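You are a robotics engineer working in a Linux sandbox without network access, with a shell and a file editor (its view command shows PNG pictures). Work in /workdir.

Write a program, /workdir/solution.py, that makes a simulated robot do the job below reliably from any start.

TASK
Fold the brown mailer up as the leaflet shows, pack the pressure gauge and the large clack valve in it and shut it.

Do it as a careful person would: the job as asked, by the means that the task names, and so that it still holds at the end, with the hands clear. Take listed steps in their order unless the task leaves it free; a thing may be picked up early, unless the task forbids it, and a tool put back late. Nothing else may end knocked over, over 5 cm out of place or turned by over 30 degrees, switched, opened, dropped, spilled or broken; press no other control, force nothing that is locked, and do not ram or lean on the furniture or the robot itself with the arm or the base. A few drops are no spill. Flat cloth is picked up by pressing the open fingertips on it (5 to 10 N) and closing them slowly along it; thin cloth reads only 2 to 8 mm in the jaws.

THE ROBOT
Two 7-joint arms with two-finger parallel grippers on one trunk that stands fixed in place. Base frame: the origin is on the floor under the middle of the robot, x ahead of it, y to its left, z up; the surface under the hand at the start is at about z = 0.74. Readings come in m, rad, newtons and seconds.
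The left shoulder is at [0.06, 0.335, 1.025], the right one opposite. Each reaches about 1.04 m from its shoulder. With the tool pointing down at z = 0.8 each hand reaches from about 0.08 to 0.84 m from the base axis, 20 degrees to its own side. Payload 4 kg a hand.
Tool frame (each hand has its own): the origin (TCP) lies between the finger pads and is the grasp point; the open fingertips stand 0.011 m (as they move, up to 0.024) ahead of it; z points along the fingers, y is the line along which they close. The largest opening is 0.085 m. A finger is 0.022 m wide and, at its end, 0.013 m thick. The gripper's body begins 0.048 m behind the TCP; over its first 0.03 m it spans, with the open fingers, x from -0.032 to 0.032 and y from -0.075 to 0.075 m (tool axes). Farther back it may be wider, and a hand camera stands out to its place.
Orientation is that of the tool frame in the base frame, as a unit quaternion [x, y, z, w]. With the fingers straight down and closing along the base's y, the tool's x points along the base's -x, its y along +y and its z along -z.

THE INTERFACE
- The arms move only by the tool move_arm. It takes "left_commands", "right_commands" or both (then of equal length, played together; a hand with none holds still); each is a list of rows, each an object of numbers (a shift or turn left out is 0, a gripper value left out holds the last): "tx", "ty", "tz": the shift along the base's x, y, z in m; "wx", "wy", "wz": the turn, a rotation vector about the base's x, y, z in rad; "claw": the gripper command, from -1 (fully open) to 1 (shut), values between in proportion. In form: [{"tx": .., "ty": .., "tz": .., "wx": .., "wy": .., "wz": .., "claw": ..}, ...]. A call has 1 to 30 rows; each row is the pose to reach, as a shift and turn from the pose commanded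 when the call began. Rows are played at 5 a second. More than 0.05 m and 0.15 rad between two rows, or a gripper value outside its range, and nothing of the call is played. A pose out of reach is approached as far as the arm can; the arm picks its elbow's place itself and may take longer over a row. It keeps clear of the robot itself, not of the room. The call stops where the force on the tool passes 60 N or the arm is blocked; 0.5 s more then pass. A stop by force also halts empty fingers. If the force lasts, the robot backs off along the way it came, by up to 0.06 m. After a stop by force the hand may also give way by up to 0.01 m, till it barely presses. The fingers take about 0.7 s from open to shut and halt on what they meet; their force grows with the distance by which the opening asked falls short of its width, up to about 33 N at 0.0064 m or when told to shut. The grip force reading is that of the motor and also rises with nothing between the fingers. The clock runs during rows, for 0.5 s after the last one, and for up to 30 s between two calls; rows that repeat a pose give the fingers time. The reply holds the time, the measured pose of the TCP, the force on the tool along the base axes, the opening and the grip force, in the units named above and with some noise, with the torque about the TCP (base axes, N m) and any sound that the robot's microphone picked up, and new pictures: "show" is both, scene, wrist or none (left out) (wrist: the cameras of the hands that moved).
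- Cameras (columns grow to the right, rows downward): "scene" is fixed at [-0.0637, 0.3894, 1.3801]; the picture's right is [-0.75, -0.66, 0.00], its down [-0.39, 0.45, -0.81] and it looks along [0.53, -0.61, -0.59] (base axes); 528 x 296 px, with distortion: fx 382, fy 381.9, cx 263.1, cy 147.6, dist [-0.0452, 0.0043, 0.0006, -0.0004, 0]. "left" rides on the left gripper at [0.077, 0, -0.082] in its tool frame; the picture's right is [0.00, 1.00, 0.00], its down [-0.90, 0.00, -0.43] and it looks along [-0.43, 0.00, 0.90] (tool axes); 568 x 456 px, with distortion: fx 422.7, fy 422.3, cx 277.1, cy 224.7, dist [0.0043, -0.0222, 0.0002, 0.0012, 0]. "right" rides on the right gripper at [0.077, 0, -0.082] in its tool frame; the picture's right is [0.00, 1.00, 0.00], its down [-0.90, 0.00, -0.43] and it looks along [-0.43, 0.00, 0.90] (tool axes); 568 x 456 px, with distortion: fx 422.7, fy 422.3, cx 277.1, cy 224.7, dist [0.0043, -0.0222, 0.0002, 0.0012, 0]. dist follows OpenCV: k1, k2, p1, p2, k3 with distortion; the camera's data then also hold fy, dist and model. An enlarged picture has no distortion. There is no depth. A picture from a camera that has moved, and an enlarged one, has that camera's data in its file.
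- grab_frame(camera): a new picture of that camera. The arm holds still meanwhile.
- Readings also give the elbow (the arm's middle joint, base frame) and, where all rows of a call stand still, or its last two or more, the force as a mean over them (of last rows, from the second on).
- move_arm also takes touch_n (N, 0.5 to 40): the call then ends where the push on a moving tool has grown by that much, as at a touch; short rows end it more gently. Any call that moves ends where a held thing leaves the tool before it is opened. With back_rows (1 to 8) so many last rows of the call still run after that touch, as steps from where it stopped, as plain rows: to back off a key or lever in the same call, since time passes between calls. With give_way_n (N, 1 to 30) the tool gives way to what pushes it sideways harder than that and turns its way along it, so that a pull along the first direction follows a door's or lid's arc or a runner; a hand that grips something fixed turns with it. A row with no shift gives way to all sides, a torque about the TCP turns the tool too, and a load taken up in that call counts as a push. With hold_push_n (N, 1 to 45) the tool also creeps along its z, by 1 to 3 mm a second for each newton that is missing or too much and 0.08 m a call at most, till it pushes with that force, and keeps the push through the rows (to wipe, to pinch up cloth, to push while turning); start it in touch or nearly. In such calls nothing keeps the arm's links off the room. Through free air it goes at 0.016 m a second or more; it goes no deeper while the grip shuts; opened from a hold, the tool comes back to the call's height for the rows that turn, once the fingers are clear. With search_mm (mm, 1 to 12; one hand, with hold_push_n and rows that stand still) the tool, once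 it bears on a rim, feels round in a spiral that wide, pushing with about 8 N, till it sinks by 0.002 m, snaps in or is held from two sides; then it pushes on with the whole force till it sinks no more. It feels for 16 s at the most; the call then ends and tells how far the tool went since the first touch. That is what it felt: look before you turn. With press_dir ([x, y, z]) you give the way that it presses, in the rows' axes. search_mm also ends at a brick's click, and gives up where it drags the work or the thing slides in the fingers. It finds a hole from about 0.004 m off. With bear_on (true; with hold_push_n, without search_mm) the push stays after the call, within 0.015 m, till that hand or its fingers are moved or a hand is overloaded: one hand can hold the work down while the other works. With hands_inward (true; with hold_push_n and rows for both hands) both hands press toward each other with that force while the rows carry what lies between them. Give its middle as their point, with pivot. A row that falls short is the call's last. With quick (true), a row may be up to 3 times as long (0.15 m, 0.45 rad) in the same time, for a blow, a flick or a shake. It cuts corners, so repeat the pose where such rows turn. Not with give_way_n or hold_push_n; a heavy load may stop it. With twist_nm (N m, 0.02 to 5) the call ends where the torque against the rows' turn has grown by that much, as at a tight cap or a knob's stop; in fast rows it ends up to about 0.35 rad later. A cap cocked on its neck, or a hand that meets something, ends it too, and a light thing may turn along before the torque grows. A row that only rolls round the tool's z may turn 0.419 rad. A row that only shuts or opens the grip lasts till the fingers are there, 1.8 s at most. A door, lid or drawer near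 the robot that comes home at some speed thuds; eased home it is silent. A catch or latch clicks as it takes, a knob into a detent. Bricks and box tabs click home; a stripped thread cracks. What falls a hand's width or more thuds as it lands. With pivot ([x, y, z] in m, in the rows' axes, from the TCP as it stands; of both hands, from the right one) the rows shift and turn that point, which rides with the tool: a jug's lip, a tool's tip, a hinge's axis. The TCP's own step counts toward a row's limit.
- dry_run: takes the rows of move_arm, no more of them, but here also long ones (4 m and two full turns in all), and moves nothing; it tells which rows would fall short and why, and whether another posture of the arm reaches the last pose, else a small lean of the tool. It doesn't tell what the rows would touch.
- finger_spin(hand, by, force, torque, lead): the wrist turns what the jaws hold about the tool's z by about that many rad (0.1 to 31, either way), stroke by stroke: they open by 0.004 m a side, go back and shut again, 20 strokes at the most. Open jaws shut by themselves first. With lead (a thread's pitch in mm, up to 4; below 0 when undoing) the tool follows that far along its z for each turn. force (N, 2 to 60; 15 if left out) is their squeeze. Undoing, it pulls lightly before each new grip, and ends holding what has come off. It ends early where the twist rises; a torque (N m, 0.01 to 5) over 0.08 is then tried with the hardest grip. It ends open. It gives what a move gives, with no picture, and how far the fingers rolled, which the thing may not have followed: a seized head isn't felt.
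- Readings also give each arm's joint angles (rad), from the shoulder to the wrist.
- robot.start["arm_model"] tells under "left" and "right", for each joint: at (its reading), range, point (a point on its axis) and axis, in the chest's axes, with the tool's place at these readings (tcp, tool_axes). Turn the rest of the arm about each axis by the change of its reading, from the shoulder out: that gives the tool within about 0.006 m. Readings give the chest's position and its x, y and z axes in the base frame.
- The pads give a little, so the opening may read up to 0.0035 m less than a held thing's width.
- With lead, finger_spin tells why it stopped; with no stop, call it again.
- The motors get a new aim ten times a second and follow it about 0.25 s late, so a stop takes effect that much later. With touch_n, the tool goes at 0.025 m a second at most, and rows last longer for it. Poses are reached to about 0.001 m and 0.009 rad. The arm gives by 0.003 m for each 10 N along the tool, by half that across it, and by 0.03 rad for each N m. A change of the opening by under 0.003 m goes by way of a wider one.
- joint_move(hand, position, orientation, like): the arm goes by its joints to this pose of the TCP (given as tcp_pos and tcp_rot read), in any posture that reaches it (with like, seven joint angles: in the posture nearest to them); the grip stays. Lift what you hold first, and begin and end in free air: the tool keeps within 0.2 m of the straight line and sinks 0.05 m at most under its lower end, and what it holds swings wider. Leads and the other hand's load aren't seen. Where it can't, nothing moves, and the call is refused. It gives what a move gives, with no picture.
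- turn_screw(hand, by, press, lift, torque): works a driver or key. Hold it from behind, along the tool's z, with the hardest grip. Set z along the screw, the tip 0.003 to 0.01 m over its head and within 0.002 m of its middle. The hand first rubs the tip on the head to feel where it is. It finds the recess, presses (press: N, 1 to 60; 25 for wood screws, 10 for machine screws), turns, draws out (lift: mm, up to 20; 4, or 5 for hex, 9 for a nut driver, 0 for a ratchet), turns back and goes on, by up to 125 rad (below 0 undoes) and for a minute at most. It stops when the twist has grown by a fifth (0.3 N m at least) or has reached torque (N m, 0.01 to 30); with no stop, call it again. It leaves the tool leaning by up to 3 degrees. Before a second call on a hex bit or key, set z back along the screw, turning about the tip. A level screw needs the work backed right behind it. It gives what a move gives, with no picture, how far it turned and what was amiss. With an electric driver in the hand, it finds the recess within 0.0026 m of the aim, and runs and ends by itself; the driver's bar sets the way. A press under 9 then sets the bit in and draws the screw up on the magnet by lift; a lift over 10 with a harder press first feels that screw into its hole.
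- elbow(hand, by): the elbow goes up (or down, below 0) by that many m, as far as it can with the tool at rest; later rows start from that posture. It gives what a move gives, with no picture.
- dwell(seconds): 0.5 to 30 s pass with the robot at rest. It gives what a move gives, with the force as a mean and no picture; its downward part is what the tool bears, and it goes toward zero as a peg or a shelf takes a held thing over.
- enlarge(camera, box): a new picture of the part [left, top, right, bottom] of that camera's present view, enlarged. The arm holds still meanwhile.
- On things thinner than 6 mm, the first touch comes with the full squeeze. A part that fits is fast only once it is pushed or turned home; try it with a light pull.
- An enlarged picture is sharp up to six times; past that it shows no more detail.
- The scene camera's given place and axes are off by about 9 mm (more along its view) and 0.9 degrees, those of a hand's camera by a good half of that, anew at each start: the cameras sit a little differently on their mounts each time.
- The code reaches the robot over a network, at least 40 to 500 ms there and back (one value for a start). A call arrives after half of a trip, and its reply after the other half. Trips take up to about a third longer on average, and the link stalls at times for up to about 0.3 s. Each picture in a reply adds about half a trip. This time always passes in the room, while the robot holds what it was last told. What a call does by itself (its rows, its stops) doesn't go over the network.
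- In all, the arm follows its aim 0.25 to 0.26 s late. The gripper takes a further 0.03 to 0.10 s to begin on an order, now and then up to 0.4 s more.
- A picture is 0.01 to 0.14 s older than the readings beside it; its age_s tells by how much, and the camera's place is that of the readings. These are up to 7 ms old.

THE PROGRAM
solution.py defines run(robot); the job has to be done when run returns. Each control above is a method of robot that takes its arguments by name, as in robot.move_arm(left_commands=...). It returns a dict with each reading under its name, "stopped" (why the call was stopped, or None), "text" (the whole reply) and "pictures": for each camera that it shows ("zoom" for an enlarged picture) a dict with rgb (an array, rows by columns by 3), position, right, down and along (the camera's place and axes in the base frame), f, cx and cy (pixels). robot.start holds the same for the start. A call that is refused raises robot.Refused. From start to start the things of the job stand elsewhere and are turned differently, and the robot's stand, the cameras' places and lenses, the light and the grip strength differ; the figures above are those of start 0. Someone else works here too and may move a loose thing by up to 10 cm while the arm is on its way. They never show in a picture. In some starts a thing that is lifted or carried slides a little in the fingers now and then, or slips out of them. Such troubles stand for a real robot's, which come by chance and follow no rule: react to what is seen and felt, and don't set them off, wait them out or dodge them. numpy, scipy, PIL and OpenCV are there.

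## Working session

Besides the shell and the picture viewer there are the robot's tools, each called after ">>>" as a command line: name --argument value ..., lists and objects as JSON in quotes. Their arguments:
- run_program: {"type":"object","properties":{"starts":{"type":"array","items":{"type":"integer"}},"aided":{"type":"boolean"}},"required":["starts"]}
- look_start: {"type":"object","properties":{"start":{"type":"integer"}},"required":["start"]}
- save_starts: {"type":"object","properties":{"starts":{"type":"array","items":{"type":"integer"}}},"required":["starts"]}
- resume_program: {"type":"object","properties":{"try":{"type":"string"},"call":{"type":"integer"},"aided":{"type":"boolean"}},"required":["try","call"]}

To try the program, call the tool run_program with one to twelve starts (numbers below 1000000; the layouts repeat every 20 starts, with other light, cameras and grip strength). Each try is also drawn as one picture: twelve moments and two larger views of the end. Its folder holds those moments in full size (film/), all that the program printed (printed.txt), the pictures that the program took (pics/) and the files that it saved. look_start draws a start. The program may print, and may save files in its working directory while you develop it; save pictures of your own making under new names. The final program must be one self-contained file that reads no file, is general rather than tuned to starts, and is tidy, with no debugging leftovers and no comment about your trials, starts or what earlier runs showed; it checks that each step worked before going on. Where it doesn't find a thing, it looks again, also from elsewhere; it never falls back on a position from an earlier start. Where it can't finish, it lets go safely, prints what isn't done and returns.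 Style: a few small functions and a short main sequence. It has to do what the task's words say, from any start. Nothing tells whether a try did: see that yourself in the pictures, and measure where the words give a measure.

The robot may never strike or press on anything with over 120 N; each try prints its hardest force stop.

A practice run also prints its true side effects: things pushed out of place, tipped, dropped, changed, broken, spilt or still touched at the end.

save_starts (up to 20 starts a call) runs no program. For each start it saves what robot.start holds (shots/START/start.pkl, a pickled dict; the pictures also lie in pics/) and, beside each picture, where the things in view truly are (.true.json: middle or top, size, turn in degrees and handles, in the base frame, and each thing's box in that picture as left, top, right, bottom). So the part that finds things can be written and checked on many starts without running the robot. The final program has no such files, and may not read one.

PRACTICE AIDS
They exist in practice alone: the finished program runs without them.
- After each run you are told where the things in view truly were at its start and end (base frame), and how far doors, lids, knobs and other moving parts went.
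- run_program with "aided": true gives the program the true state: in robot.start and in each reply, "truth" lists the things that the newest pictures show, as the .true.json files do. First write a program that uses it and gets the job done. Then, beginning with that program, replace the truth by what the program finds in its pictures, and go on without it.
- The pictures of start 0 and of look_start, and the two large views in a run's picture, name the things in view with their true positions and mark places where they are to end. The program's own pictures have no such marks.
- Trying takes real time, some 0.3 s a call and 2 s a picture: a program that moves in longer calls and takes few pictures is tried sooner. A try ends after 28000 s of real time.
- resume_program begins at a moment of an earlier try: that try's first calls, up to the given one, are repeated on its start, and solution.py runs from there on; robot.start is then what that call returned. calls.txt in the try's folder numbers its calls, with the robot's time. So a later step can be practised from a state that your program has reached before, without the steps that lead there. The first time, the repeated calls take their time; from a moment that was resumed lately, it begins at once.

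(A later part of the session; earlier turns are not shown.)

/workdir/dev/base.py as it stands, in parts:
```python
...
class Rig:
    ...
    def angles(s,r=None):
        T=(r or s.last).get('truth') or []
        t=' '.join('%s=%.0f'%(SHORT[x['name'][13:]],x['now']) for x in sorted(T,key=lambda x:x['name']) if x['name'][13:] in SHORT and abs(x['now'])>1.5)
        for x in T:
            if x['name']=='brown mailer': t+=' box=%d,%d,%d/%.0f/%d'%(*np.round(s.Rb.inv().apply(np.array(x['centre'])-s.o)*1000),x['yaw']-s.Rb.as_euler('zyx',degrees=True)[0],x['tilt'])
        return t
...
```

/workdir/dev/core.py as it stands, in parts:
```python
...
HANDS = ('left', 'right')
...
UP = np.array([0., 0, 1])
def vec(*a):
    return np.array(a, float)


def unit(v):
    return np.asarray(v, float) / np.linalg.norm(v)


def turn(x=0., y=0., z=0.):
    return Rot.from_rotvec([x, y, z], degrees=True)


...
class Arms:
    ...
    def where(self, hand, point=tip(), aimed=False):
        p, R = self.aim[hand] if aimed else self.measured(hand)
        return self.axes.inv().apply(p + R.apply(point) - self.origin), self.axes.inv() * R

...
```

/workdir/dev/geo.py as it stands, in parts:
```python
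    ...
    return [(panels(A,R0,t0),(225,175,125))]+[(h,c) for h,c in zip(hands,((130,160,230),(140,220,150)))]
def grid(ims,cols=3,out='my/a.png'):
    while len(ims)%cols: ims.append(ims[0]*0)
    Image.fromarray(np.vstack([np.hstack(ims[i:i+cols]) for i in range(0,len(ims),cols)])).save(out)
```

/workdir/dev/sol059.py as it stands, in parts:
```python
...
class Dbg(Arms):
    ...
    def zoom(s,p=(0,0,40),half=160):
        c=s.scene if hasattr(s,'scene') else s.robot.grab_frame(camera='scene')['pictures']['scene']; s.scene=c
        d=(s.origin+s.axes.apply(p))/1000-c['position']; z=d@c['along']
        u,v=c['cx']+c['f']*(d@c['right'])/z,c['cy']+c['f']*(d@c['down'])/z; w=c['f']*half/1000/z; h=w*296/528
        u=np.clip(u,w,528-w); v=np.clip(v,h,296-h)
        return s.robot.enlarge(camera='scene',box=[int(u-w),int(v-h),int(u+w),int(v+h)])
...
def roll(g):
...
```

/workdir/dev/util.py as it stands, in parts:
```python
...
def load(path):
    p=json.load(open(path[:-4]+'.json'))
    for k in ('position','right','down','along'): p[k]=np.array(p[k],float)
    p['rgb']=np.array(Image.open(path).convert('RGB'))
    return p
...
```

>>> run_program --starts '[3,9,13,16,18]' --aided true

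```text
start 3: the program ran to its end; ended at 42 s after 18 calls; force stops 0; side effects: none; picture: runs/060_start3/film.png
truly, at the start (base frame, m): brown mailer middle [0.481, -0.114, 0.741], turned -103.0 degrees; pressure gauge middle [0.705, 0.145, 0.748], turned 177.0 degrees; brown mailer inside top [0.485, -0.115, 0.743], turned -103.0 degrees; large clack valve middle [0.428, 0.094, 0.749], turned -97.0 degrees; brown mailer right back ear middle [0.537, -0.232, 0.741], turned to 0.0 degrees (shut 90.0, open 0.0); brown mailer right outer wall middle [0.456, -0.225, 0.741], turned to -0.0 degrees (shut 90.0, open 0.0); brown mailer right wall top middle [0.448, -0.258, 0.741], turned to -0.0 degrees (shut 90.0, open 0.0); brown mailer right inner wall middle [0.441, -0.29, 0.741], turned to -0.0 degrees (shut 90.0, open 0.0); whistle disc middle [0.559, 0.293, 0.758], turned -90.0 degrees; whistle bowl middle [0.627, 0.295, 0.799], turned -90.0 degrees; brown mailer back wall middle [0.561, -0.132, 0.741], turned to -0.0 degrees (shut 90.0, open 0.0); brown mailer right front ear middle [0.38, -0.196, 0.741], turned to -0.0 degrees (shut 90.0, open 0.0); brown mailer right lid wing middle [0.619, -0.242, 0.741], turned to 0.0 degrees (shut 90.0, open 0.0); copper washer middle [0.563, 0.35, 0.759], turned -90.0 degrees; brown mailer front wall middle [0.402, -0.095, 0.741], turned to 0.0 degrees (shut 90.0, open 0.0); brown mailer lid middle [0.64, -0.15, 0.741], turned to -0.0 degrees (shut 90.0, open 0.0)
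truly, at the end (base frame, m): brown mailer middle [0.481, -0.114, 0.741], turned -103.0 degrees; brown mailer inside top [0.485, -0.115, 0.743], turned -103.0 degrees; large clack valve middle [0.428, 0.094, 0.749], turned -97.0 degrees; brown mailer left inner wall middle [0.522, 0.063, 0.741], turned to -0.0 degrees (shut 90.0, open 0.0); brown mailer left wall top middle [0.514, 0.03, 0.741], turned to -0.0 degrees (shut 90.0, open 0.0); brown mailer left front ear middle [0.426, 0.004, 0.741], turned to -0.0 degrees (shut 90.0, open 0.0); brown mailer left outer wall middle [0.507, -0.003, 0.741], turned to -0.0 degrees (shut 90.0, open 0.0); brown mailer left back ear middle [0.583, -0.032, 0.741], turned to 0.0 degrees (shut 90.0, open 0.0); brown mailer front wall middle [0.402, -0.095, 0.741], turned to 0.0 degrees (shut 90.0, open 0.0); brown mailer back wall middle [0.561, -0.132, 0.741], turned to -0.0 degrees (shut 90.0, open 0.0); whistle bowl middle [0.627, 0.295, 0.799], turned -90.0 degrees; brown mailer left lid wing middle [0.661, -0.058, 0.741], turned to 0.0 degrees (shut 90.0, open 0.0); brown mailer right front ear middle [0.38, -0.196, 0.741], turned to -0.0 degrees (shut 90.0, open 0.0); brown mailer lid middle [0.64, -0.15, 0.741], turned to -0.0 degrees (shut 90.0, open 0.0); brown mailer right inner wall middle [0.441, -0.29, 0.741], turned to -0.0 degrees (shut 90.0, open 0.0); whistle bell middle [0.633, 0.365, 0.773], turned -90.0 degrees
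truly, parts that move: brown mailer right back ear turns from 90 (shut) to 0 (open) degrees: 0 at the start, 0 to 0 on the way, 0 at the end; brown mailer right outer wall turns from 90 (shut) to 0 (open) degrees: -0 at the start, -0 to -0 on the way, -0 at the end; brown mailer right wall top turns from 90 (shut) to 0 (open) degrees: -0 at the start, -0 to -0 on the way, -0 at the end; brown mailer right inner wall turns from 90 (shut) to 0 (open) degrees: -0 at the start, -0 to -0 on the way, -0 at the end; brown mailer back wall turns from 90 (shut) to 0 (open) degrees: -0 at the start, -0 to -0 on the way, -0 at the end; brown mailer right front ear turns from 90 (shut) to 0 (open) degrees: -0 at the start, -0 to -0 on the way, -0 at the end; brown mailer right lid wing turns from 90 (shut) to 0 (open) degrees: 0 at the start, 0 to 0 on the way, 0 at the end; brown mailer front wall turns from 90 (shut) to 0 (open) degrees: 0 at the start, 0 to 0 on the way, 0 at the end

start 9: the program ran to its end; ended at 38 s after 18 calls; force stops 0; side effects: none; picture: runs/060_start9/film.png
truly, at the start (base frame, m): brown mailer middle [0.44, -0.117, 0.741], turned 144.0 degrees; pressure gauge middle [0.433, 0.112, 0.748], turned -154.0 degrees; brown mailer inside top [0.438, -0.12, 0.743], turned 144.0 degrees; large clack valve middle [0.519, 0.014, 0.749], turned 178.0 degrees; whistle bowl middle [0.577, 0.245, 0.799], turned -90.0 degrees; whistle disc middle [0.509, 0.243, 0.758], turned -90.0 degrees; whistle bell middle [0.583, 0.315, 0.773], turned -90.0 degrees; copper washer middle [0.513, 0.3, 0.759], turned -90.0 degrees; valve bonnet middle [0.513, 0.365, 0.768], turned -90.0 degrees; spacer sleeve middle [0.583, 0.38, 0.771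], turned -90.0 degrees; brown mailer left back ear middle [0.475, -0.243, 0.741], turned to 0.0 degrees (shut 90.0, open 0.0); brown mailer left lid wing middle [0.419, -0.304, 0.741], turned to 0.0 degrees (shut 90.0, open 0.0); brown mailer left outer wall middle [0.532, -0.185, 0.741], turned to -0.0 degrees (shut 90.0, open 0.0); brown mailer left wall top middle [0.559, -0.205, 0.741], turned to -0.0 degrees (shut 90.0, open 0.0); brown mailer back wall middle [0.391, -0.183, 0.741], turned to -0.0 degrees (shut 90.0, open 0.0); brown mailer left inner wall middle [0.586, -0.224, 0.741], turned to -0.0 degrees (shut 90.0, open 0.0)
truly, at the end (base frame, m): brown mailer middle [0.44, -0.117, 0.741], turned 144.0 degrees; pressure gauge middle [0.433, 0.112, 0.748], turned -154.0 degrees; brown mailer inside top [0.438, -0.12, 0.743], turned 144.0 degrees; large clack valve middle [0.519, 0.014, 0.749], turned 178.0 degrees; brown mailer front wall middle [0.489, -0.051, 0.741], turned to 0.0 degrees (shut 90.0, open 0.0); brown mailer right front ear middle [0.405, 0.009, 0.741], turned to -0.0 degrees (shut 90.0, open 0.0); brown mailer left front ear middle [0.57, -0.113, 0.741], turned to -0.0 degrees (shut 90.0, open 0.0); brown mailer right outer wall middle [0.348, -0.049, 0.741], turned to -0.0 degrees (shut 90.0, open 0.0); brown mailer left outer wall middle [0.532, -0.185, 0.741], turned to -0.0 degrees (shut 90.0, open 0.0); brown mailer right wall top middle [0.321, -0.029, 0.741], turned to -0.0 degrees (shut 90.0, open 0.0); brown mailer left wall top middle [0.559, -0.205, 0.741], turned to -0.0 degrees (shut 90.0, open 0.0); brown mailer right inner wall middle [0.295, -0.01, 0.741], turned to -0.0 degrees (shut 90.0, open 0.0); brown mailer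 left inner wall middle [0.586, -0.224, 0.741], turned to -0.0 degrees (shut 90.0, open 0.0); brown mailer back wall middle [0.391, -0.183, 0.741], turned to -0.0 degrees (shut 90.0, open 0.0); brown mailer right back ear middle [0.31, -0.121, 0.741], turned to 0.0 degrees (shut 90.0, open 0.0); brown mailer left back ear middle [0.475, -0.243, 0.741], turned to 0.0 degrees (shut 90.0, open 0.0)
truly, parts that move: brown mailer left back ear turns from 90 (shut) to 0 (open) degrees: 0 at the start, 0 to 0 on the way, 0 at the end; brown mailer left lid wing turns from 90 (shut) to 0 (open) degrees: 0 at the start, 0 to 0 on the way, 0 at the end; brown mailer left outer wall turns from 90 (shut) to 0 (open) degrees: -0 at the start, -0 to -0 on the way, -0 at the end; brown mailer left wall top turns from 90 (shut) to 0 (open) degrees: -0 at the start, -0 to -0 on the way, -0 at the end; brown mailer back wall turns from 90 (shut) to 0 (open) degrees: -0 at the start, -0 to -0 on the way, -0 at the end; brown mailer left inner wall turns from 90 (shut) to 0 (open) degrees: -0 at the start, -0 to -0 on the way, -0 at the end; brown mailer tuck flap turns from 90 (shut) to 0 (open) degrees: -0 at the start, -0 to -0 on the way, -0 at the end; brown mailer lid turns from 90 (shut) to 0 (open) degrees: -0 at the start, -0 to -0 on the way, -0 at the end

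start 13: the program ran to its end; ended at 31 s after 17 calls; force stops 0; side effects: none; picture: runs/060_start13/film.png
truly, at the start (base frame, m): brown mailer middle [0.322, -0.256, 0.741], turned -76.0 degrees; pressure gauge middle [0.383, 0.017, 0.748], turned 147.0 degrees; brown mailer inside top [0.326, -0.255, 0.743], turned -76.0 degrees; large clack valve middle [0.477, -0.002, 0.749], turned -37.0 degrees; brown mailer left inner wall middle [0.277, -0.081, 0.741], turned to -0.0 degrees (shut 90.0, open 0.0); brown mailer left back ear middle [0.375, -0.137, 0.741], turned to 0.0 degrees (shut 90.0, open 0.0); brown mailer left wall top middle [0.286, -0.113, 0.741], turned to -0.0 degrees (shut 90.0, open 0.0); brown mailer left lid wing middle [0.456, -0.124, 0.741], turned to 0.0 degrees (shut 90.0, open 0.0); brown mailer left outer wall middle [0.294, -0.145, 0.741], turned to -0.0 degrees (shut 90.0, open 0.0); whistle disc middle [0.409, 0.243, 0.758], turned -90.0 degrees; whistle bowl middle [0.477, 0.245, 0.799], turned -90.0 degrees; green t-shirt middle [0.407, -0.709, 0.773]; brown mailer right inner wall middle [0.367, -0.431, 0.741], turned to -0.0 degrees (shut 90.0, open 0.0); brown mailer left front ear middle [0.219, -0.177, 0.741], turned to -0.0 degrees (shut 90.0, open 0.0); brown mailer back wall middle [0.402, -0.235, 0.741], turned to -0.0 degrees (shut 90.0, open 0.0); brown mailer lid middle [0.48, -0.216, 0.741], turned to -0.0 degrees (shut 90.0, open 0.0)
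truly, at the end (base frame, m): brown mailer middle [0.322, -0.256, 0.741], turned -76.0 degrees; pressure gauge middle [0.383, 0.017, 0.748], turned 147.0 degrees; brown mailer inside top [0.326, -0.255, 0.743], turned -76.0 degrees; large clack valve middle [0.477, -0.002, 0.749], turned -37.0 degrees; brown mailer left lid wing middle [0.456, -0.124, 0.741], turned to 0.0 degrees (shut 90.0, open 0.0); brown mailer left back ear middle [0.375, -0.137, 0.741], turned to 0.0 degrees (shut 90.0, open 0.0); brown mailer tuck flap middle [0.554, -0.197, 0.741], turned to -0.0 degrees (shut 90.0, open 0.0); brown mailer lid middle [0.48, -0.216, 0.741], turned to -0.0 degrees (shut 90.0, open 0.0); whistle bowl middle [0.477, 0.245, 0.799], turned -90.0 degrees; brown mailer left inner wall middle [0.277, -0.081, 0.741], turned to -0.0 degrees (shut 90.0, open 0.0); brown mailer left wall top middle [0.286, -0.113, 0.741], turned to -0.0 degrees (shut 90.0, open 0.0); brown mailer left outer wall middle [0.294, -0.145, 0.741], turned to -0.0 degrees (shut 90.0, open 0.0); brown mailer back wall middle [0.402, -0.235, 0.741], turned to -0.0 degrees (shut 90.0, open 0.0); whistle disc middle [0.409, 0.243, 0.758], turned -90.0 degrees; brown mailer right back ear middle [0.426, -0.335, 0.741], turned to 0.0 degrees (shut 90.0, open 0.0); brown mailer right wall top middle [0.359, -0.399, 0.741], turned to -0.0 degrees (shut 90.0, open 0.0)
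truly, parts that move: brown mailer left inner wall turns from 90 (shut) to 0 (open) degrees: -0 at the start, -0 to -0 on the way, -0 at the end; brown mailer left back ear turns from 90 (shut) to 0 (open) degrees: 0 at the start, 0 to 0 on the way, 0 at the end; brown mailer left wall top turns from 90 (shut) to 0 (open) degrees: -0 at the start, -0 to -0 on the way, -0 at the end; brown mailer left lid wing turns from 90 (shut) to 0 (open) degrees: 0 at the start, 0 to 0 on the way, 0 at the end; brown mailer left outer wall turns from 90 (shut) to 0 (open) degrees: -0 at the start, -0 to -0 on the way, -0 at the end; brown mailer right inner wall turns from 90 (shut) to 0 (open) degrees: -0 at the start, -0 to -0 on the way, -0 at the end; brown mailer left front ear turns from 90 (shut) to 0 (open) degrees: -0 at the start, -0 to -0 on the way, -0 at the end; brown mailer back wall turns from 90 (shut) to 0 (open) degrees: -0 at the start, -0 to -0 on the way, -0 at the end
   TEXT right hand out of reach, approached as far as the arm can: row 9 (row 9: the arm would meet the other arm; short by 0.004 m and 0.14 rad)
   TEXT right hand out of reach, approached as far as the arm can: row 1 (row 1: the arm would meet the other arm; short by 0.003 m and 0.122 rad)
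   TEXT left hand out of reach, approached as far as the arm can: row 2 (row 2: the arm would meet the other arm; short by 0.004 m and 0.07 rad)

start 16: the program ran to its end; ended at 25 s after 17 calls; force stops 0; side effects: none; picture: runs/060_start16/film.png
truly, at the start (base frame, m): brown mailer middle [0.507, 0.086, 0.741], turned -159.0 degrees; brown mailer inside top [0.509, 0.082, 0.743], turned -159.0 degrees; large clack valve middle [0.415, 0.283, 0.749], turned -162.0 degrees; whistle bowl middle [0.527, 0.445, 0.799], turned -90.0 degrees; whistle bell middle [0.533, 0.515, 0.773], turned -90.0 degrees; whistle disc middle [0.459, 0.443, 0.758], turned -90.0 degrees; copper washer middle [0.463, 0.5, 0.759], turned -90.0 degrees; valve bonnet middle [0.463, 0.565, 0.768], turned -90.0 degrees; spacer sleeve middle [0.533, 0.58, 0.771], turned -90.0 degrees; brown mailer right lid wing middle [0.478, -0.1, 0.741], turned to 0.0 degrees (shut 90.0, open 0.0); brown mailer right back ear middle [0.441, -0.026, 0.741], turned to 0.0 degrees (shut 90.0, open 0.0); pivot pin middle [0.46, 0.63, 0.761], turned -90.0 degrees; brown mailer lid middle [0.566, -0.066, 0.741], turned to -0.0 degrees (shut 90.0, open 0.0); whistle parts board middle [0.499, 0.615, 0.753], turned -90.0 degrees; brown mailer back wall middle [0.537, 0.009, 0.741], turned to -0.0 degrees (shut 90.0, open 0.0); brown mailer right outer wall middle [0.401, 0.045, 0.741], turned to -0.0 degrees (shut 90.0, open 0.0)
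truly, at the end (base frame, m): brown mailer middle [0.507, 0.086, 0.741], turned -159.0 degrees; pressure gauge middle [0.309, 0.223, 0.748], turned -138.0 degrees; brown mailer inside top [0.509, 0.082, 0.743], turned -159.0 degrees; large clack valve middle [0.415, 0.283, 0.749], turned -162.0 degrees; brown mailer front wall middle [0.478, 0.162, 0.741], turned to 0.0 degrees (shut 90.0, open 0.0); whistle disc middle [0.459, 0.443, 0.758], turned -90.0 degrees; whistle bowl middle [0.527, 0.445, 0.799], turned -90.0 degrees; brown mailer left front ear middle [0.574, 0.198, 0.741], turned to -0.0 degrees (shut 90.0, open 0.0); brown mailer right front ear middle [0.383, 0.124, 0.741], turned to -0.0 degrees (shut 90.0, open 0.0); brown mailer left outer wall middle [0.614, 0.127, 0.741], turned to -0.0 degrees (shut 90.0, open 0.0); brown mailer right outer wall middle [0.401, 0.045, 0.741], turned to -0.0 degrees (shut 90.0, open 0.0); brown mailer left wall top middle [0.645, 0.139, 0.741], turned to -0.0 degrees (shut 90.0, open 0.0); brown mailer right wall top middle [0.369, 0.032, 0.741], turned to -0.0 degrees (shut 90.0, open 0.0); brown mailer left inner wall middle [0.676, 0.151, 0.741], turned to -0.0 degrees (shut 90.0, open 0.0); brown mailer right inner wall middle [0.339, 0.02, 0.741], turned to -0.0 degrees (shut 90.0, open 0.0); green t-shirt middle [0.457, -0.509, 0.773]
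truly, parts that move: brown mailer right lid wing turns from 90 (shut) to 0 (open) degrees: 0 at the start, 0 to 0 on the way, 0 at the end; brown mailer right back ear turns from 90 (shut) to 0 (open) degrees: 0 at the start, 0 to 0 on the way, 0 at the end; brown mailer lid turns from 90 (shut) to 0 (open) degrees: -0 at the start, -0 to -0 on the way, -0 at the end; brown mailer back wall turns from 90 (shut) to 0 (open) degrees: -0 at the start, -0 to -0 on the way, -0 at the end; brown mailer right outer wall turns from 90 (shut) to 0 (open) degrees: -0 at the start, -0 to -0 on the way, -0 at the end; brown mailer right front ear turns from 90 (shut) to 0 (open) degrees: -0 at the start, -0 to -0 on the way, -0 at the end; brown mailer right inner wall turns from 90 (shut) to 0 (open) degrees: -0 at the start, -0 to -0 on the way, -0 at the end; brown mailer right wall top turns from 90 (shut) to 0 (open) degrees: -0 at the start, -0 to -0 on the way, -0 at the end
   TEXT left hand out of reach, approached as far as the arm can: row 6 (row 6: joint 6, 7 at its end (1 is at the shoulder); short by 0.005 m and 0.14 rad)
   TEXT left hand out of reach, approached as far as the arm can: row 1 (row 1: joint 6, 7 at its end (1 is at the shoulder); short by 0.003 m and 0.14 rad)

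start 18: the program ran to its end; ended at 24 s after 17 calls; force stops 0; side effects: none; picture: runs/060_start18/film.png
truly, at the start (base frame, m): brown mailer middle [0.506, -0.248, 0.741], turned 6.0 degrees; pressure gauge middle [0.479, 0.139, 0.748], turned -64.0 degrees; brown mailer inside top [0.506, -0.244, 0.743], turned 6.0 degrees; large clack valve middle [0.556, 0.101, 0.749], turned -138.0 degrees; brown mailer front wall middle [0.515, -0.33, 0.741], turned to 0.0 degrees (shut 90.0, open 0.0); brown mailer left front ear middle [0.413, -0.339, 0.741], turned to -0.0 degrees (shut 90.0, open 0.0); brown mailer right front ear middle [0.617, -0.318, 0.741], turned to -0.0 degrees (shut 90.0, open 0.0); brown mailer left outer wall middle [0.393, -0.26, 0.741], turned to -0.0 degrees (shut 90.0, open 0.0); brown mailer right outer wall middle [0.62, -0.237, 0.741], turned to -0.0 degrees (shut 90.0, open 0.0); whistle bowl middle [0.527, 0.245, 0.799], turned -90.0 degrees; brown mailer left wall top middle [0.359, -0.264, 0.741], turned to -0.0 degrees (shut 90.0, open 0.0); whistle disc middle [0.459, 0.243, 0.758], turned -90.0 degrees; brown mailer tuck flap middle [0.482, -0.011, 0.741], turned to -0.0 degrees (shut 90.0, open 0.0); brown mailer right wall top middle [0.653, -0.233, 0.741], turned to -0.0 degrees (shut 90.0, open 0.0); brown mailer back wall middle [0.498, -0.167, 0.741], turned to -0.0 degrees (shut 90.0, open 0.0); brown mailer left inner wall middle [0.326, -0.267, 0.741], turned to -0.0 degrees (shut 90.0, open 0.0)
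truly, at the end (base frame, m): brown mailer middle [0.506, -0.248, 0.741], turned 6.0 degrees; pressure gauge middle [0.479, 0.139, 0.748], turned -64.0 degrees; brown mailer inside top [0.506, -0.244, 0.743], turned 6.0 degrees; large clack valve middle [0.556, 0.101, 0.749], turned -138.0 degrees; whistle bowl middle [0.527, 0.245, 0.799], turned -90.0 degrees; brown mailer tuck flap middle [0.482, -0.011, 0.741], turned to -0.0 degrees (shut 90.0, open 0.0); whistle disc middle [0.459, 0.243, 0.758], turned -90.0 degrees; brown mailer right lid wing middle [0.583, -0.077, 0.741], turned to 0.0 degrees (shut 90.0, open 0.0); whistle bell middle [0.533, 0.315, 0.773], turned -90.0 degrees; brown mailer lid middle [0.489, -0.087, 0.741], turned to -0.0 degrees (shut 90.0, open 0.0); brown mailer right back ear middle [0.6, -0.158, 0.741], turned to 0.0 degrees (shut 90.0, open 0.0); brown mailer left lid wing middle [0.396, -0.097, 0.741], turned to 0.0 degrees (shut 90.0, open 0.0); spacer sleeve middle [0.533, 0.38, 0.771], turned -90.0 degrees; valve bonnet middle [0.463, 0.365, 0.768], turned -90.0 degrees; brown mailer back wall middle [0.498, -0.167, 0.741], turned to -0.0 degrees (shut 90.0, open 0.0); brown mailer left front ear middle [0.413, -0.339, 0.741], turned to -0.0 degrees (shut 90.0, open 0.0)
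truly, parts that move: brown mailer front wall turns from 90 (shut) to 0 (open) degrees: 0 at the start, 0 to 0 on the way, 0 at the end; brown mailer left front ear turns from 90 (shut) to 0 (open) degrees: -0 at the start, -0 to -0 on the way, -0 at the end; brown mailer right front ear turns from 90 (shut) to 0 (open) degrees: -0 at the start, -0 to -0 on the way, -0 at the end; brown mailer left outer wall turns from 90 (shut) to 0 (open) degrees: -0 at the start, -0 to -0 on the way, -0 at the end; brown mailer right outer wall turns from 90 (shut) to 0 (open) degrees: -0 at the start, -0 to -0 on the way, -0 at the end; brown mailer left wall top turns from 90 (shut) to 0 (open) degrees: -0 at the start, -0 to -0 on the way, -0 at the end; brown mailer tuck flap turns from 90 (shut) to 0 (open) degrees: -0 at the start, -0 to -0 on the way, -0 at the end; brown mailer right wall top turns from 90 (shut) to 0 (open) degrees: -0 at the start, -0 to -0 on the way, -0 at the end
   TEXT right hand out of reach, approached as far as the arm can: row 9 (row 9: the arm would meet the other arm; short by 0.005 m and 0.157 rad)
   TEXT right hand out of reach, approached as far as the arm can: row 1 (row 1: the arm would meet the other arm; short by 0.003 m and 0.122 rad)
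```

```bash
cd /workdir; cat > dev/eyes.py <<'E'

# Right half of the blank: each panel's parent, the place of its crease, and its corners. The lid lies toward +Y.
PANELS = {
    'floor': (None, None, [(0, -51.5), (83.5, -51.5), (83.5, 51.5), (0, 51.5)]),
    'front': ('floor', (0, -51.5), [(0, -51.5), (81, -51.5), (81, -112), (0, -112)]),
    'back': ('floor', (0, 51.5), [(0, 51.5), (81, 51.5), (81, 112.4), (0, 112.4)]),
    'lid': ('back', (0, 112.4), [(0, 112.4), (72, 112.4), (72, 212), (0, 212)]),
    'tuck': ('lid', (0, 212), [(0, 212), (68, 212), (68, 245), (63, 258), (50, 266), (0, 266)]),
    'wing': ('lid', (72, 0), [(72, 113.5), (85, 117), (100, 128), (112, 142), (121, 157), (121, 186), (72, 206)]),
    'front ear': ('front', (80, 0), [(80, -54), (128.5, -54), (128.5, -94), (105, -108.3), (80, -110)]),
    'back ear': ('back', (80, 0), [(80, 54), (128.5, 54), (128.5, 94), (105, 108.3), (80, 110)]),
    'outer': ('floor', (83.5, 0), [(83.5, -53), (144.5, -53), (144.5, 53), (83.5, 53)]),
    'strip': ('outer', (144.5, 0), [(144.5, -49), (151, -49), (151, 49), (144.5, 49)]),
    'inner': ('strip', (151, 0), [(151, -49), (209.5, -46.5), (209.5, 46.5), (151, 49)]),
}


def panels(angles):
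    """Yields each panel's name and the corners of its two faces, with the creases at these angles."""
    for name, (_, _, corners) in PANELS.items():
        faces, link = np.array([(x, y, z) for z in (0, 3) for x, y in corners], float), name
        while link != 'floor':
            parent, crease, _ = PANELS[link]
            fold, pivot = turn(*np.cross(unit([*crease, 0]), UP) * angles.get(link, 0)), vec(*crease, 1.5)
            faces, link = fold.apply(faces - pivot) + pivot, parent
        for s in (-1, 1):
            yield name, (faces * [s, 1, 1]).reshape(2, -1, 3)


def placed(pose, points):
    return turn(z=pose[2]).apply(points) + [pose[0], pose[1], 0]


class View:
    """A hand camera's picture as pinkness, warmth and brightness; heights count from the table."""

    def __init__(self, picture, table, mount):
        self.lens, self.mount = picture, mount
        self.position = 1000 * vec(*picture['position']) - table * UP
        self.axes = np.array([picture[k] for k in ('right', 'down', 'along')], float).T
        light = np.log(cv2.GaussianBlur(picture['rgb'].astype(np.float32), (0, 0), 0.8) + 2)
        self.colour = light @ np.float32([[1, 1, 1 / 3], [-2, 0, 1 / 3], [1, -1, 1 / 3]])

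    def project(self, points):
        shape, lens = points.shape[:-1], self.lens
        p = turn(*self.mount[3:]).apply((points.reshape(-1, 3) - self.position) @ self.axes - self.mount[:3])
        x, y = np.clip(p[:, :2].T / np.maximum(p[:, 2], 1), -1.2, 1.2)
        (k1, k2, p1, p2, k3), r2 = lens['dist'], x * x + y * y
        k = 1 + r2 * (k1 + r2 * (k2 + r2 * k3))
        return np.stack([lens['cx'] + lens['f'] * (x * k + 2 * p1 * x * y + p2 * (r2 + 2 * x * x)),
                         lens['cy'] + lens['fy'] * (y * k + 2 * p2 * x * y + p1 * (r2 + 2 * y * y))],
                        -1).reshape(*shape, 2)

    def at(self, pixels):
        return cv2.remap(self.colour, np.float32(pixels), None, cv2.INTER_LINEAR, borderValue=[np.nan] * 3)

    def rim(self, pose, angles, names):
        """Points of these panels on the mailer's outline in this picture: box frame, pixels, outward normals."""
        mask, found = np.zeros((2 * self.colour.shape[0], 2 * self.colour.shape[1]), np.uint8), []
        for name, faces in panels(angles):
            corners = self.project(placed(pose, faces.reshape(-1, 3)))
            cv2.fillConvexPoly(mask, cv2.convexHull(np.int32(32 * corners)), 1, shift=4)
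            for a, b in zip(faces.reshape(-1, 3), np.roll(faces, 1, 1).reshape(-1, 3)) if name in names else ():
                found += [(a + (b - a) * t, unit(b - a)) for t in np.arange(3, norm(b - a) - 2, 6) / norm(b - a)]
        points, along = np.array(found).transpose(1, 0, 2)
        pixels = self.project(placed(pose, points))
        normals = (self.project(placed(pose, points + along)) - pixels)[:, ::-1] * [1, -1]
        normals /= norm(normals, axis=1, keepdims=True)
        covered = lambda d: cv2.remap(mask, np.float32(2 * (pixels + d * normals))[None], None, cv2.INTER_NEAREST)[0]
        normals *= np.where(covered(-3) > covered(3), 1, -1)[:, None]
        keep = (covered(-3) > 0) & (covered(1.2) == 0) & (covered(8) == 0)
        return points[keep], pixels[keep], normals[keep]

    def edges(self, pose, angles, names, reach):
        """Looks across the expected outline for the step from pink card to yellow wood; also tells what share has it."""
        points, pixels, normals = self.rim(pose, angles, names)
        if len(points) == 0:
            return points, pixels, normals, np.zeros(0, bool)
        offsets = np.arange(-reach - 5, reach + 5.1, 0.5)
        across = np.mean([self.at(pixels[:, None] + normals[:, None] * offsets[:, None]
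                                  + d * (normals[:, ::-1] * [1, -1])[:, None]) for d in (-2, 0, 2)], 0)
        step = cv2.filter2D(across, -1, np.float32([[1] * 10 + [0] + [-1] * 10]) / 10)[:, 10:-10]
        score = np.nan_to_num(step[..., 0] * (abs(step[..., 1]) < 0.25) * (abs(step[..., 2]) < 0.9))
        seen = np.isfinite(step).all((1, 2))
        pixels = pixels + normals * offsets[10:-10][score.argmax(1), None]
        return points[seen], pixels[seen], normals[seen], score.max(1)[seen] > 0.05


def fit(views, pose, angles={}, names=PANELS, mounts=(), reaches=(24, 12, 6, 4)):
    """Fits the mailer's pose, and these camera mounts, to its outline; also gives the number of points that agree."""
    for reach in reaches:
        marks = [(view, *[a[found] for a in rest]) for view in views
                 for *rest, found in [view.edges(pose, angles, names, reach)] if found.any()]

        def misses(x):
            for k, mount in enumerate(mounts):
                mount[:] = x[3 + 6 * k:9 + 6 * k]
            return np.concatenate([np.sum((view.project(placed(x, points)) - pixels) * normals, 1)
                                   for view, points, pixels, normals in marks]
                                  + [(x[:3] - pose) / [30, 30, 8]] + [m / [3, 3, 3, 0.4, 0.4, 0.4] for m in mounts])

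        x = least_squares(misses, np.concatenate([pose, *mounts]), loss='cauchy', f_scale=reach / 5).x
        pose, left = x[:3], misses(x)
    return pose, np.sum(abs(left) < 2)


CELL = 4
FLOOR_PLAN = np.stack([*np.meshgrid(np.arange(0, 960, CELL), np.arange(-720, 560, CELL)), np.zeros((320, 240))], -1)


def cells(points):
    return np.int32(np.round((np.asarray(points)[..., :2] - FLOOR_PLAN[0, 0, :2]) / CELL))


def cover(*poses):
    """The cells of the table that the flat blank covers in these poses."""
    mask = np.zeros(FLOOR_PLAN.shape[:2], np.uint8)
    for _, faces in panels({}):
        for pose in poses:
            cv2.fillConvexPoly(mask, cells(placed(pose, faces[0])), 1)
    return mask


def slopes(image):
    image = cv2.GaussianBlur(image, (0, 0), 1)
    return np.nan_to_num(np.stack(np.gradient(image, axis=(0, 1)), -1))


def search(views):
    """The pose at which the flat blank's outline best matches the steps in pinkness on the table."""
    field = 0
    for view in views:
        slope = slopes(view.at(view.project(FLOOR_PLAN)))
        calm = (norm(slope[:, :, 1], axis=2) < 0.05) & (norm(slope[:, :, 2], axis=2) < 0.12)
        field = field + np.clip(slope[:, :, 0], -0.04, 0.04) * calm[..., None]
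    found = []
    for yaw in range(-180, 180, 4):
        shape = slopes(np.float32(cover((480, -80, yaw))))[90:231, 50:191]
        score = cv2.matchTemplate(np.float32(field), np.float32(shape), cv2.TM_CCORR)
        row, column = np.unravel_index(score.argmax(), score.shape)
        found.append((score.max(), *FLOOR_PLAN[row + 70, column + 70, :2], yaw))
    return vec(*max(found)[1:])
E
cat > my/e1.py <<'E'
import sys,pickle,time,cv2
from numpy.linalg import norm
from scipy.optimize import least_squares
exec(open('dev/core.py').read()); exec(open('dev/eyes.py').read())
np.set_printoptions(precision=1,suppress=True,linewidth=150)
def truth(T):
    P={'front wall':(0,-51.5),'back wall':(0,51.5),'left outer wall':(-83.5,0),'right outer wall':(83.5,0),'lid':(0,112.4),'left inner wall':(-151.15,0),'right inner wall':(151.15,0),'tuck flap':(0,212)}
    A=[(0,0)];B=[T['brown mailer']['centre'][:2]]
    for k,v in P.items():
        if 'brown mailer '+k in T: A.append(v);B.append(T['brown mailer '+k]['pivot'][:2])
    A=np.array(A)@[1,1j];B=1000*np.array(B)@[1,1j]
    r=np.sum((B-B.mean())*np.conj(A-A.mean())); r/=abs(r); c=B.mean()-r*A.mean()
    return vec(c.real,c.imag,np.degrees(np.angle(r)))
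def err(p,t): d=p-t; d[2]=(d[2]+180)%360-180; return d
if __name__=='__main__':
  for s in (3,9,13,16,18):
    S=pickle.load(open('runs/060_start%d/shots.pkl'%s,'rb')); T=truth(S[-1][2])
    M={h:np.zeros(6) for h in HANDS}
    V=[[View(p,740,M[h]) for h,p in x[1].items() if h in HANDS] for x in S]
    t=time.time(); p=search(V[0]+V[1]); print(s,'search',err(p,T),round(time.time()-t,1),end=' ')
    p,n=fit(V[0]+V[1],p); print('fit',err(p,T),n,end=' ')
    print('single',[err(fit([v],p)[0],T) for v in V[5]])
    t=time.time(); p,n=fit(sum(V[:5],[]),p,mounts=list(M.values())); print('   cal',err(p,T),n,round(time.time()-t,1),M)
    print('   single',[err(fit([v],p)[0],T) for v in V[5]])
    pickle.dump((M,p),open('my/cal%d.pkl'%s,'wb'))
E
python3 my/e1.py
```

```text
3 search [-1.4  1.6 -1.2] 4.5 fit [ 2.4 -0.9 -0.7] 428 single [array([ 3.4, -0.7, -0.7]), array([-2.8,  2.6,  1.1])]
   cal [-0.1 -0.4 -0.1] 1413 3.8 {'left': array([ 0.5,  6.3,  0.5,  0. ,  0.4, -0.1]), 'right': array([-2.6, -1.2, -1.4,  0.1, -0.5,  0.6])}
   single [array([ 0.5, -1.2, -0.1]), array([3. , 0.8, 0.7])]
9 search [3.9 1.1 0.4] 4.5 fit [ 3.9 -0.9  0.6] 310 single [array([ 4.5, -1. ,  0.2]), array([3.7, 0.2, 0.6])]
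   cal [ 1.  -0.  -0.2] 1000 3.8 {'left': array([ 0.2,  0.5,  8.2, -0.4,  0.1,  0.1]), 'right': array([ 3.5, -4.3,  1. , -0.1,  0.6, -0.6])}
   single [array([ 0.7, -0.6, -0.3]), array([2. , 0.2, 0.1])]
13 search [ 1.7 -4.2 -0.4] 4.5 fit [ 1.8 -4.4 -0.3] 235 single [array([ 4.6,  0.5, -1. ]), array([ 3.6,  3.7, -0.8])]
   cal [-0.6  0.2 -0. ] 1193 3.9 {'left': array([ 3. , -0.4, -6.1, -0.5, -0.5,  0.6]), 'right': array([-1.7, -5. , 17.3, -0.2, -0.6, -0.1])}
   single [array([-0.2,  0.7, -0.4]), array([-0.5, -0.2,  0.1])]
16 search [ 8.7 -1.9 -1.2] 4.6 fit [ 4.6 -1.7 -0.2] 690 single [array([ 3.3, -1.1,  0.2]), array([ 1.2, -0.6,  0.2])]
   cal [ 0.2 -0.6 -0.1] 1469 4.4 {'left': array([-5.8,  0.1, -7.3, -0.4, -0.8, -0.2]), 'right': array([ 0.8, -3.2, -3.5, -0.2,  0.1, -0.3])}
   single [array([-0.7, -0.6,  0. ]), array([-0.6, -1.5,  0.1])]
18 search [-14.2   0.2  -2. ] 4.8 fit [-9.5  1.1 -0.2] 385 single [array([-12.7,  -2.3,  -0.1]), array([-8.2,  4.5,  0.1])]
   cal [ 1.4  0.  -0. ] 1019 5.5 {'left': array([-4.7,  4.9, 10.4,  0.4, -0. , -0. ]), 'right': array([ 5.8,  1. , -2.1,  1.2,  0.7,  0.1])}
   single [array([-0.7,  0. ,  0.1]), array([ 0.2, -0.6,  0. ])]<string>:68: RuntimeWarning: invalid value encountered in divide
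```

```bash
cd /workdir; cat > my/e2.py <<'E'
exec(open('my/e1.py').read().split("if __name__")[0])
from PIL import Image
X,Y=np.meshgrid(np.arange(-225,225,0.5),np.arange(280,-125,-0.5)); G=np.stack([X,Y,0*X+2],-1)
acc=[];res=[]
for s in (3,9,13,16,18):
    S=pickle.load(open('runs/060_start%d/shots.pkl'%s,'rb')); M,p=pickle.load(open('my/cal%d.pkl'%s,'rb'))
    for x in S[:6]:
        for h,pic in x[1].items():
            v=View(pic,740,M[h]); c=v.at(v.project(placed(p,G)))
            ok=np.isfinite(c[...,0])
            if ok.mean()<0.1: continue
            core=ok&(abs(X)<200)&(abs(Y)<45)|ok&(abs(X)<70)&(Y>-100)&(Y<250)
            if core.sum()<100: continue
            c=c-np.median(c[core],0); c[(abs(c[...,1])>0.25)|(c[...,2]<-0.8)]=np.nan; acc.append(c)
            pts,pix,n,f=v.edges(p,{},PANELS,5)
            if f.any():
                d=np.sum((pix-v.project(placed(p,pts)))*n,1)*norm(placed(p,pts)-v.position,axis=1)/422
                res.append(np.c_[pts,d][f])
A=np.nanmean(acc,0); A=(A+A[:,::-1])/2
im=np.dstack([np.clip(A[...,0]*1500+200,0,255)]*3).astype(np.uint8)[:,400:]
im2=np.dstack([np.clip(A[...,2]*600+160,0,255)]*3).astype(np.uint8)[:,400:]
im=np.ascontiguousarray(im)
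for n,f in panels({}):
    for q in f[0]: cv2.circle(im,(int((q[0]+25)*2),int((280-q[1])*2)),2,(255,0,0),-1)
Image.fromarray(np.hstack([im,im2])).save('my/a.png')
R=np.vstack(res); R[:,0]=abs(R[:,0]); keys={}
for x,y,z,d in R: keys.setdefault((round(x),round(y)),[]).append(d)
print(' '.join('%d,%d:%.1f'%(*k,np.median(v)) for k,v in sorted(keys.items(),key=lambda k:np.arctan2(k[0][1],k[0][0]))[::2] if len(v)>20))
E
python3 my/e2.py 2>/dev/null
```

```text
(no output)
```

View /workdir/my/a.png

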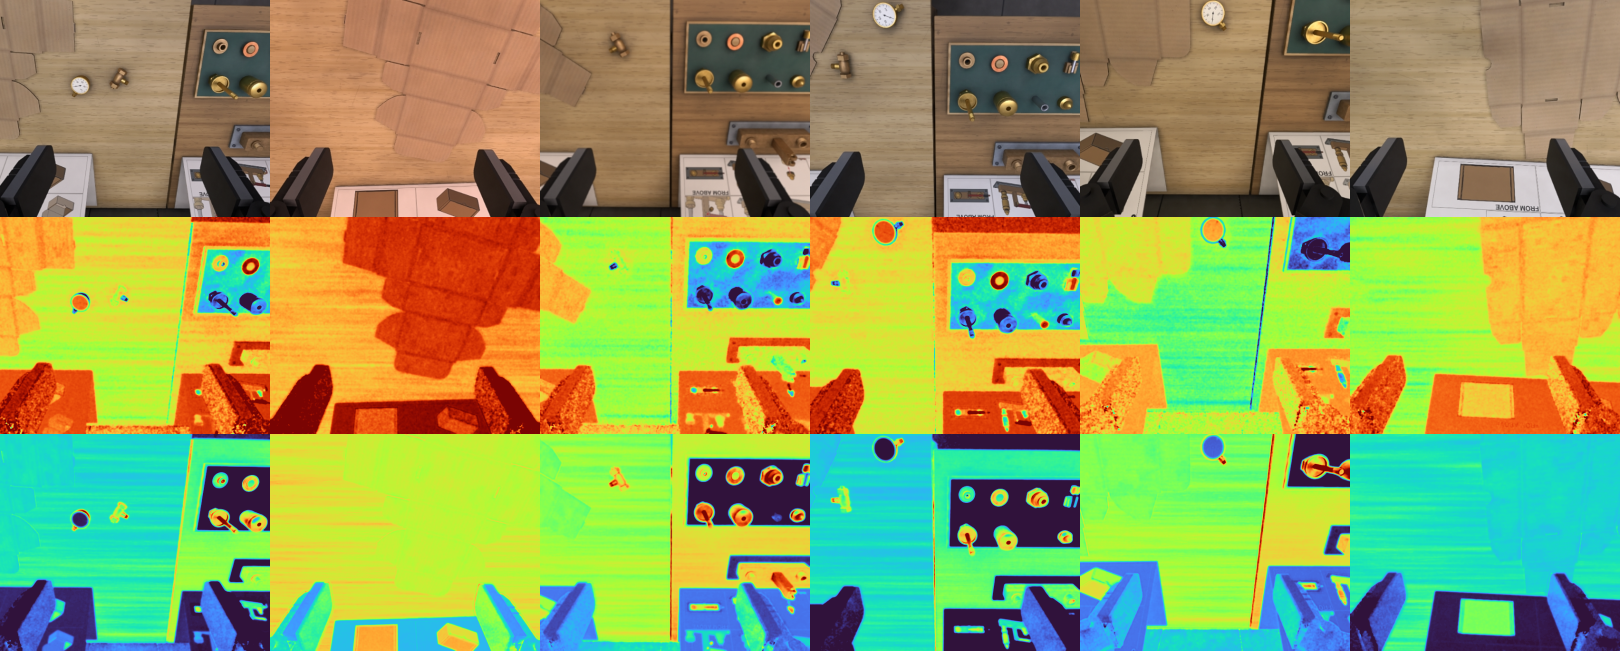

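```bash
cd /workdir; python3 my/e2.py 2>&1 | tail -8
```

```text
Traceback (most recent call last):
  File "/workdir/my/e2.py", line 9, in <module>
    v=View(pic,740,M[h]); c=v.at(v.project(placed(p,G)))
                                           ~~~~~~^^^^^
  File "<string>", line 31, in placed
  File "scipy/spatial/transform/_rotation.pyx", line 2580, in scipy.spatial.transform._rotation.Rotation.apply
ValueError: Expected input of shape (3,) or (P, 3), got (810, 900, 3).
```

```bash
cd /workdir; sed -i 's/return turn(z=pose\[2\]).apply(points) + \[pose\[0\], pose\[1\], 0\]/return points @ turn(z=pose[2]).as_matrix().T + [pose[0], pose[1], 0]/' dev/eyes.py; python3 my/e2.py 2>&1 | tail -3
```

```text
<string>:68: RuntimeWarning: invalid value encountered in divide
15,-112:0.4 27,-112:0.5 39,-112:0.4 51,-112:0.2 63,-112:0.5 75,-112:0.0 89,-109:0.6 101,-109:0.0 113,-104:-0.5 123,-97:0.0 128,-85:-0.9 128,-73:-0.9 128,-61:-1.3 136,-53:0.0 148,-49:-0.5 165,-48:-0.5 177,-48:-0.5 189,-47:-0.5 201,-47:-0.5 210,-40:0.6 210,-28:0.6 210,-16:0.7 210,-4:3.8 210,8:3.3 210,19:0.6 210,32:0.5 210,44:0.0 196,47:-0.5 184,48:-0.5 172,48:0.0 160,49:0.0 148,49:0.5 140,53:0.0 128,67:-1.1 128,79:-1.4 128,91:-1.8 118,101:-0.5 108,107:-0.8 95,109:0.5 110,140:0.6 113,144:1.2 116,149:1.9 119,154:1.9 121,165:2.9 121,183:2.6 108,191:1.1 97,196:0.6 86,200:0.0 75,205:0.0 69,212:0.0 68,224:-0.6 68,236:-0.5 66,250:0.0 58,261:0.7 45,266:0.0 33,266:0.4 21,266:0.5 9,266:0.5
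```

View /workdir/my/a.png

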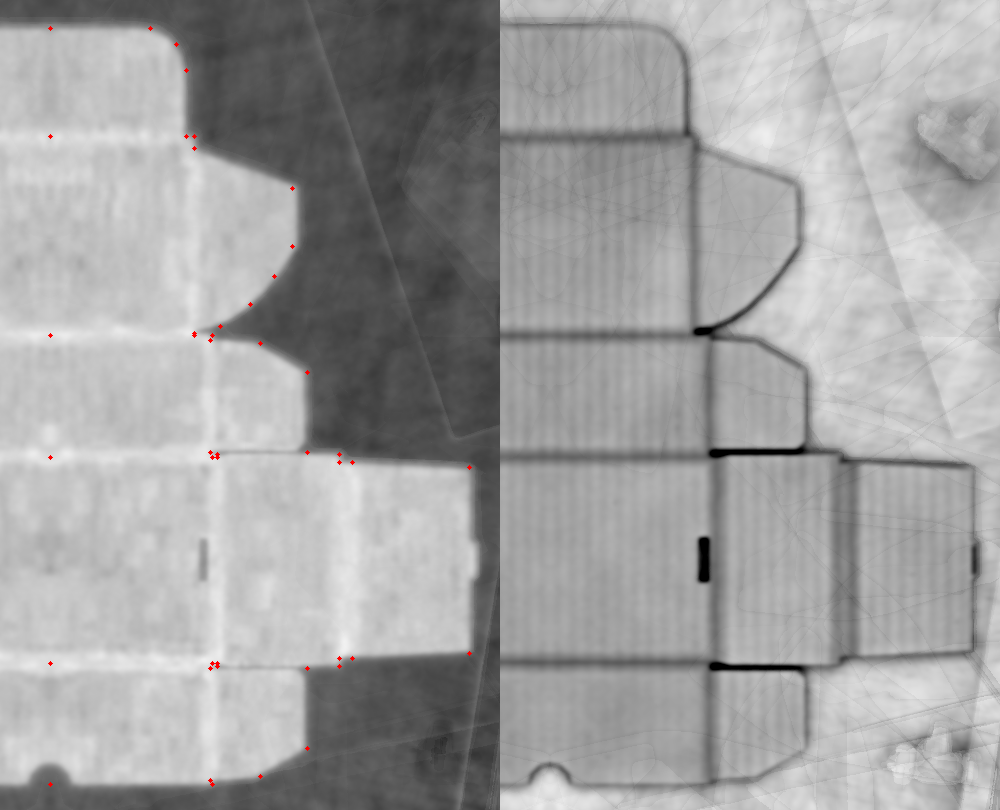

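```bash
cd /workdir; python3 - <<'E'
s=open('dev/eyes.py').read()
s=s.replace("[(72, 113.5), (85, 117), (100, 128), (112, 142), (121, 157), (121, 186), (72, 206)]","[(72, 113), (85, 117), (100, 128), (124, 157), (124, 187), (72, 206)]")
s=s.replace("(128.5, -54), (128.5, -94), (105, -108.3)","(127.3, -54), (127.3, -94), (104, -108.5)").replace("(128.5, 54), (128.5, 94), (105, 108.3)","(127.3, 54), (127.3, 94), (104, 108.5)")
s=s.replace("(209.5, -46.5), (209.5, 46.5)","(210, -46), (210, 46)").replace("(81, -112), (0, -112)","(81, -112.4), (0, -112.4)").replace("(68, 245), (63, 258), (50, 266), (0, 266)","(67.5, 247), (63, 259), (50, 266.4), (0, 266.4)")
s=s.replace("normals /= norm(normals, axis=1, keepdims=True)","normals /= norm(normals, axis=1, keepdims=True) + 1e-9")
open('dev/eyes.py','w').write(s)
E
python3 my/e1.py; cat > my/e3.py <<'E'
exec(open('my/e1.py').read().split("if __name__")[0])
from PIL import Image
X,Y=np.meshgrid(np.arange(-45,45,0.55),np.arange(45,-45,-0.55)); G=np.stack([X,Y,0*X+9],-1)
col=lambda a,lo,hi:cv2.applyColorMap(np.clip(np.nan_to_num(a-lo)/(hi-lo)*255,0,255).astype(np.uint8),cv2.COLORMAP_TURBO)[...,::-1]
ims=[]
for s in (3,9,13,16,18):
    S=pickle.load(open('runs/060_start%d/shots.pkl'%s,'rb')); M,p=pickle.load(open('my/cal%d.pkl'%s,'rb'))
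    for x in S[6:]:
        t=x[2][x[0]]; v=View(x[1]['left'],740,M['left']); uv=np.float32(v.project(placed((*(1000*vec(*t['centre'][:2])),t['yaw']),G)))
        c=v.at(uv); c=c-np.nanmedian(c,(0,1))
        ims.append(np.vstack([cv2.remap(x[1]['left']['rgb'],uv,None,1),col(c[...,0],-.3,.3),col(c[...,1],-.6,.6),col(c[...,2],-1,1)]))
Image.fromarray(np.hstack(ims)).save('my/a.png')
E
python3 my/e3.py
```

```text
3 search [-1.4  1.6 -1.2] 5.1 fit [ 2.6 -0.2 -0.7] 443 single [array([ 3.2, -0.4, -0.6]), array([-5.7,  2.9,  0.1])]
   cal [-0.   0.2 -0.1] 1614 5.0 {'left': array([-0. ,  5.3,  0.2,  0.1,  0.3, -0.1]), 'right': array([-1.6, -1.1, -2.1,  0.1, -0.4,  0.6])}
   single [array([ 0.5, -0.4,  0. ]), array([ 0.3,  1. , -0.2])]
9 search [3.9 1.1 0.4] 4.5 fit [ 3.5 -0.6  0.5] 334 single [array([ 4.2, -0.2,  0.1]), array([2.4, 0.8, 0.4])]
   cal [ 0.2  0.2 -0.2] 1095 4.9 {'left': array([ 0.2, -0.1,  9. , -0.4,  0.1,  0.2]), 'right': array([ 3.3, -4.1,  0.8, -0.2,  0.5, -0.5])}
   single [array([-0.4,  0.5, -0.1]), array([ 0.7,  0.6, -0. ])]
13 search [ 1.7 -4.2 -0.4] 5.1 fit [ 1.9 -4.6 -0.4] 257 single [array([ 2.6,  0. , -0.1]), array([ 3.4,  3.9, -0.8])]
   cal [-0.4  0.  -0. ] 1379 3.7 {'left': array([ 2.1, -1.8, -6.6, -0.3, -0.6,  0.5]), 'right': array([-0.3, -5. , 17.1, -0.2, -0.4, -0.1])}
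   single [array([-0.7,  0.2,  0. ]), array([-0.8,  0.2, -0.1])]
16 search [ 4.7 -1.9 -1.2] 4.8 fit [ 4.6 -1.5 -0.2] 740 single [array([ 3.2, -0.8,  0.2]), array([ 1.8, -0.6,  0.1])]
   cal [ 0.2 -0.2 -0.1] 1605 3.6 {'left': array([-3.6, -0.9, -7.4, -0.3, -0.6, -0.2]), 'right': array([ 1.3, -2.3, -4.8, -0.2,  0.2, -0.2])}
   single [array([-0.9, -0.3,  0. ]), array([-0.4, -0.6, -0.1])]
18 search [-14.2   0.2  -2. ] 4.4 fit [-9.7  1.1 -0.2] 433 single [array([-11.5,  -2.1,  -0.1]), array([-8. ,  3.4, -0.2])]
   cal [ 0.6  0.1 -0. ] 1095 3.9 {'left': array([-3.7,  7.1,  9.7,  0.1,  0. , -0.2]), 'right': array([ 6.1,  1.8, -2.1,  1.1,  0.8,  0.2])}
   single [array([0.1, 0.5, 0. ]), array([ 0.6, -0.2,  0.1])]
```

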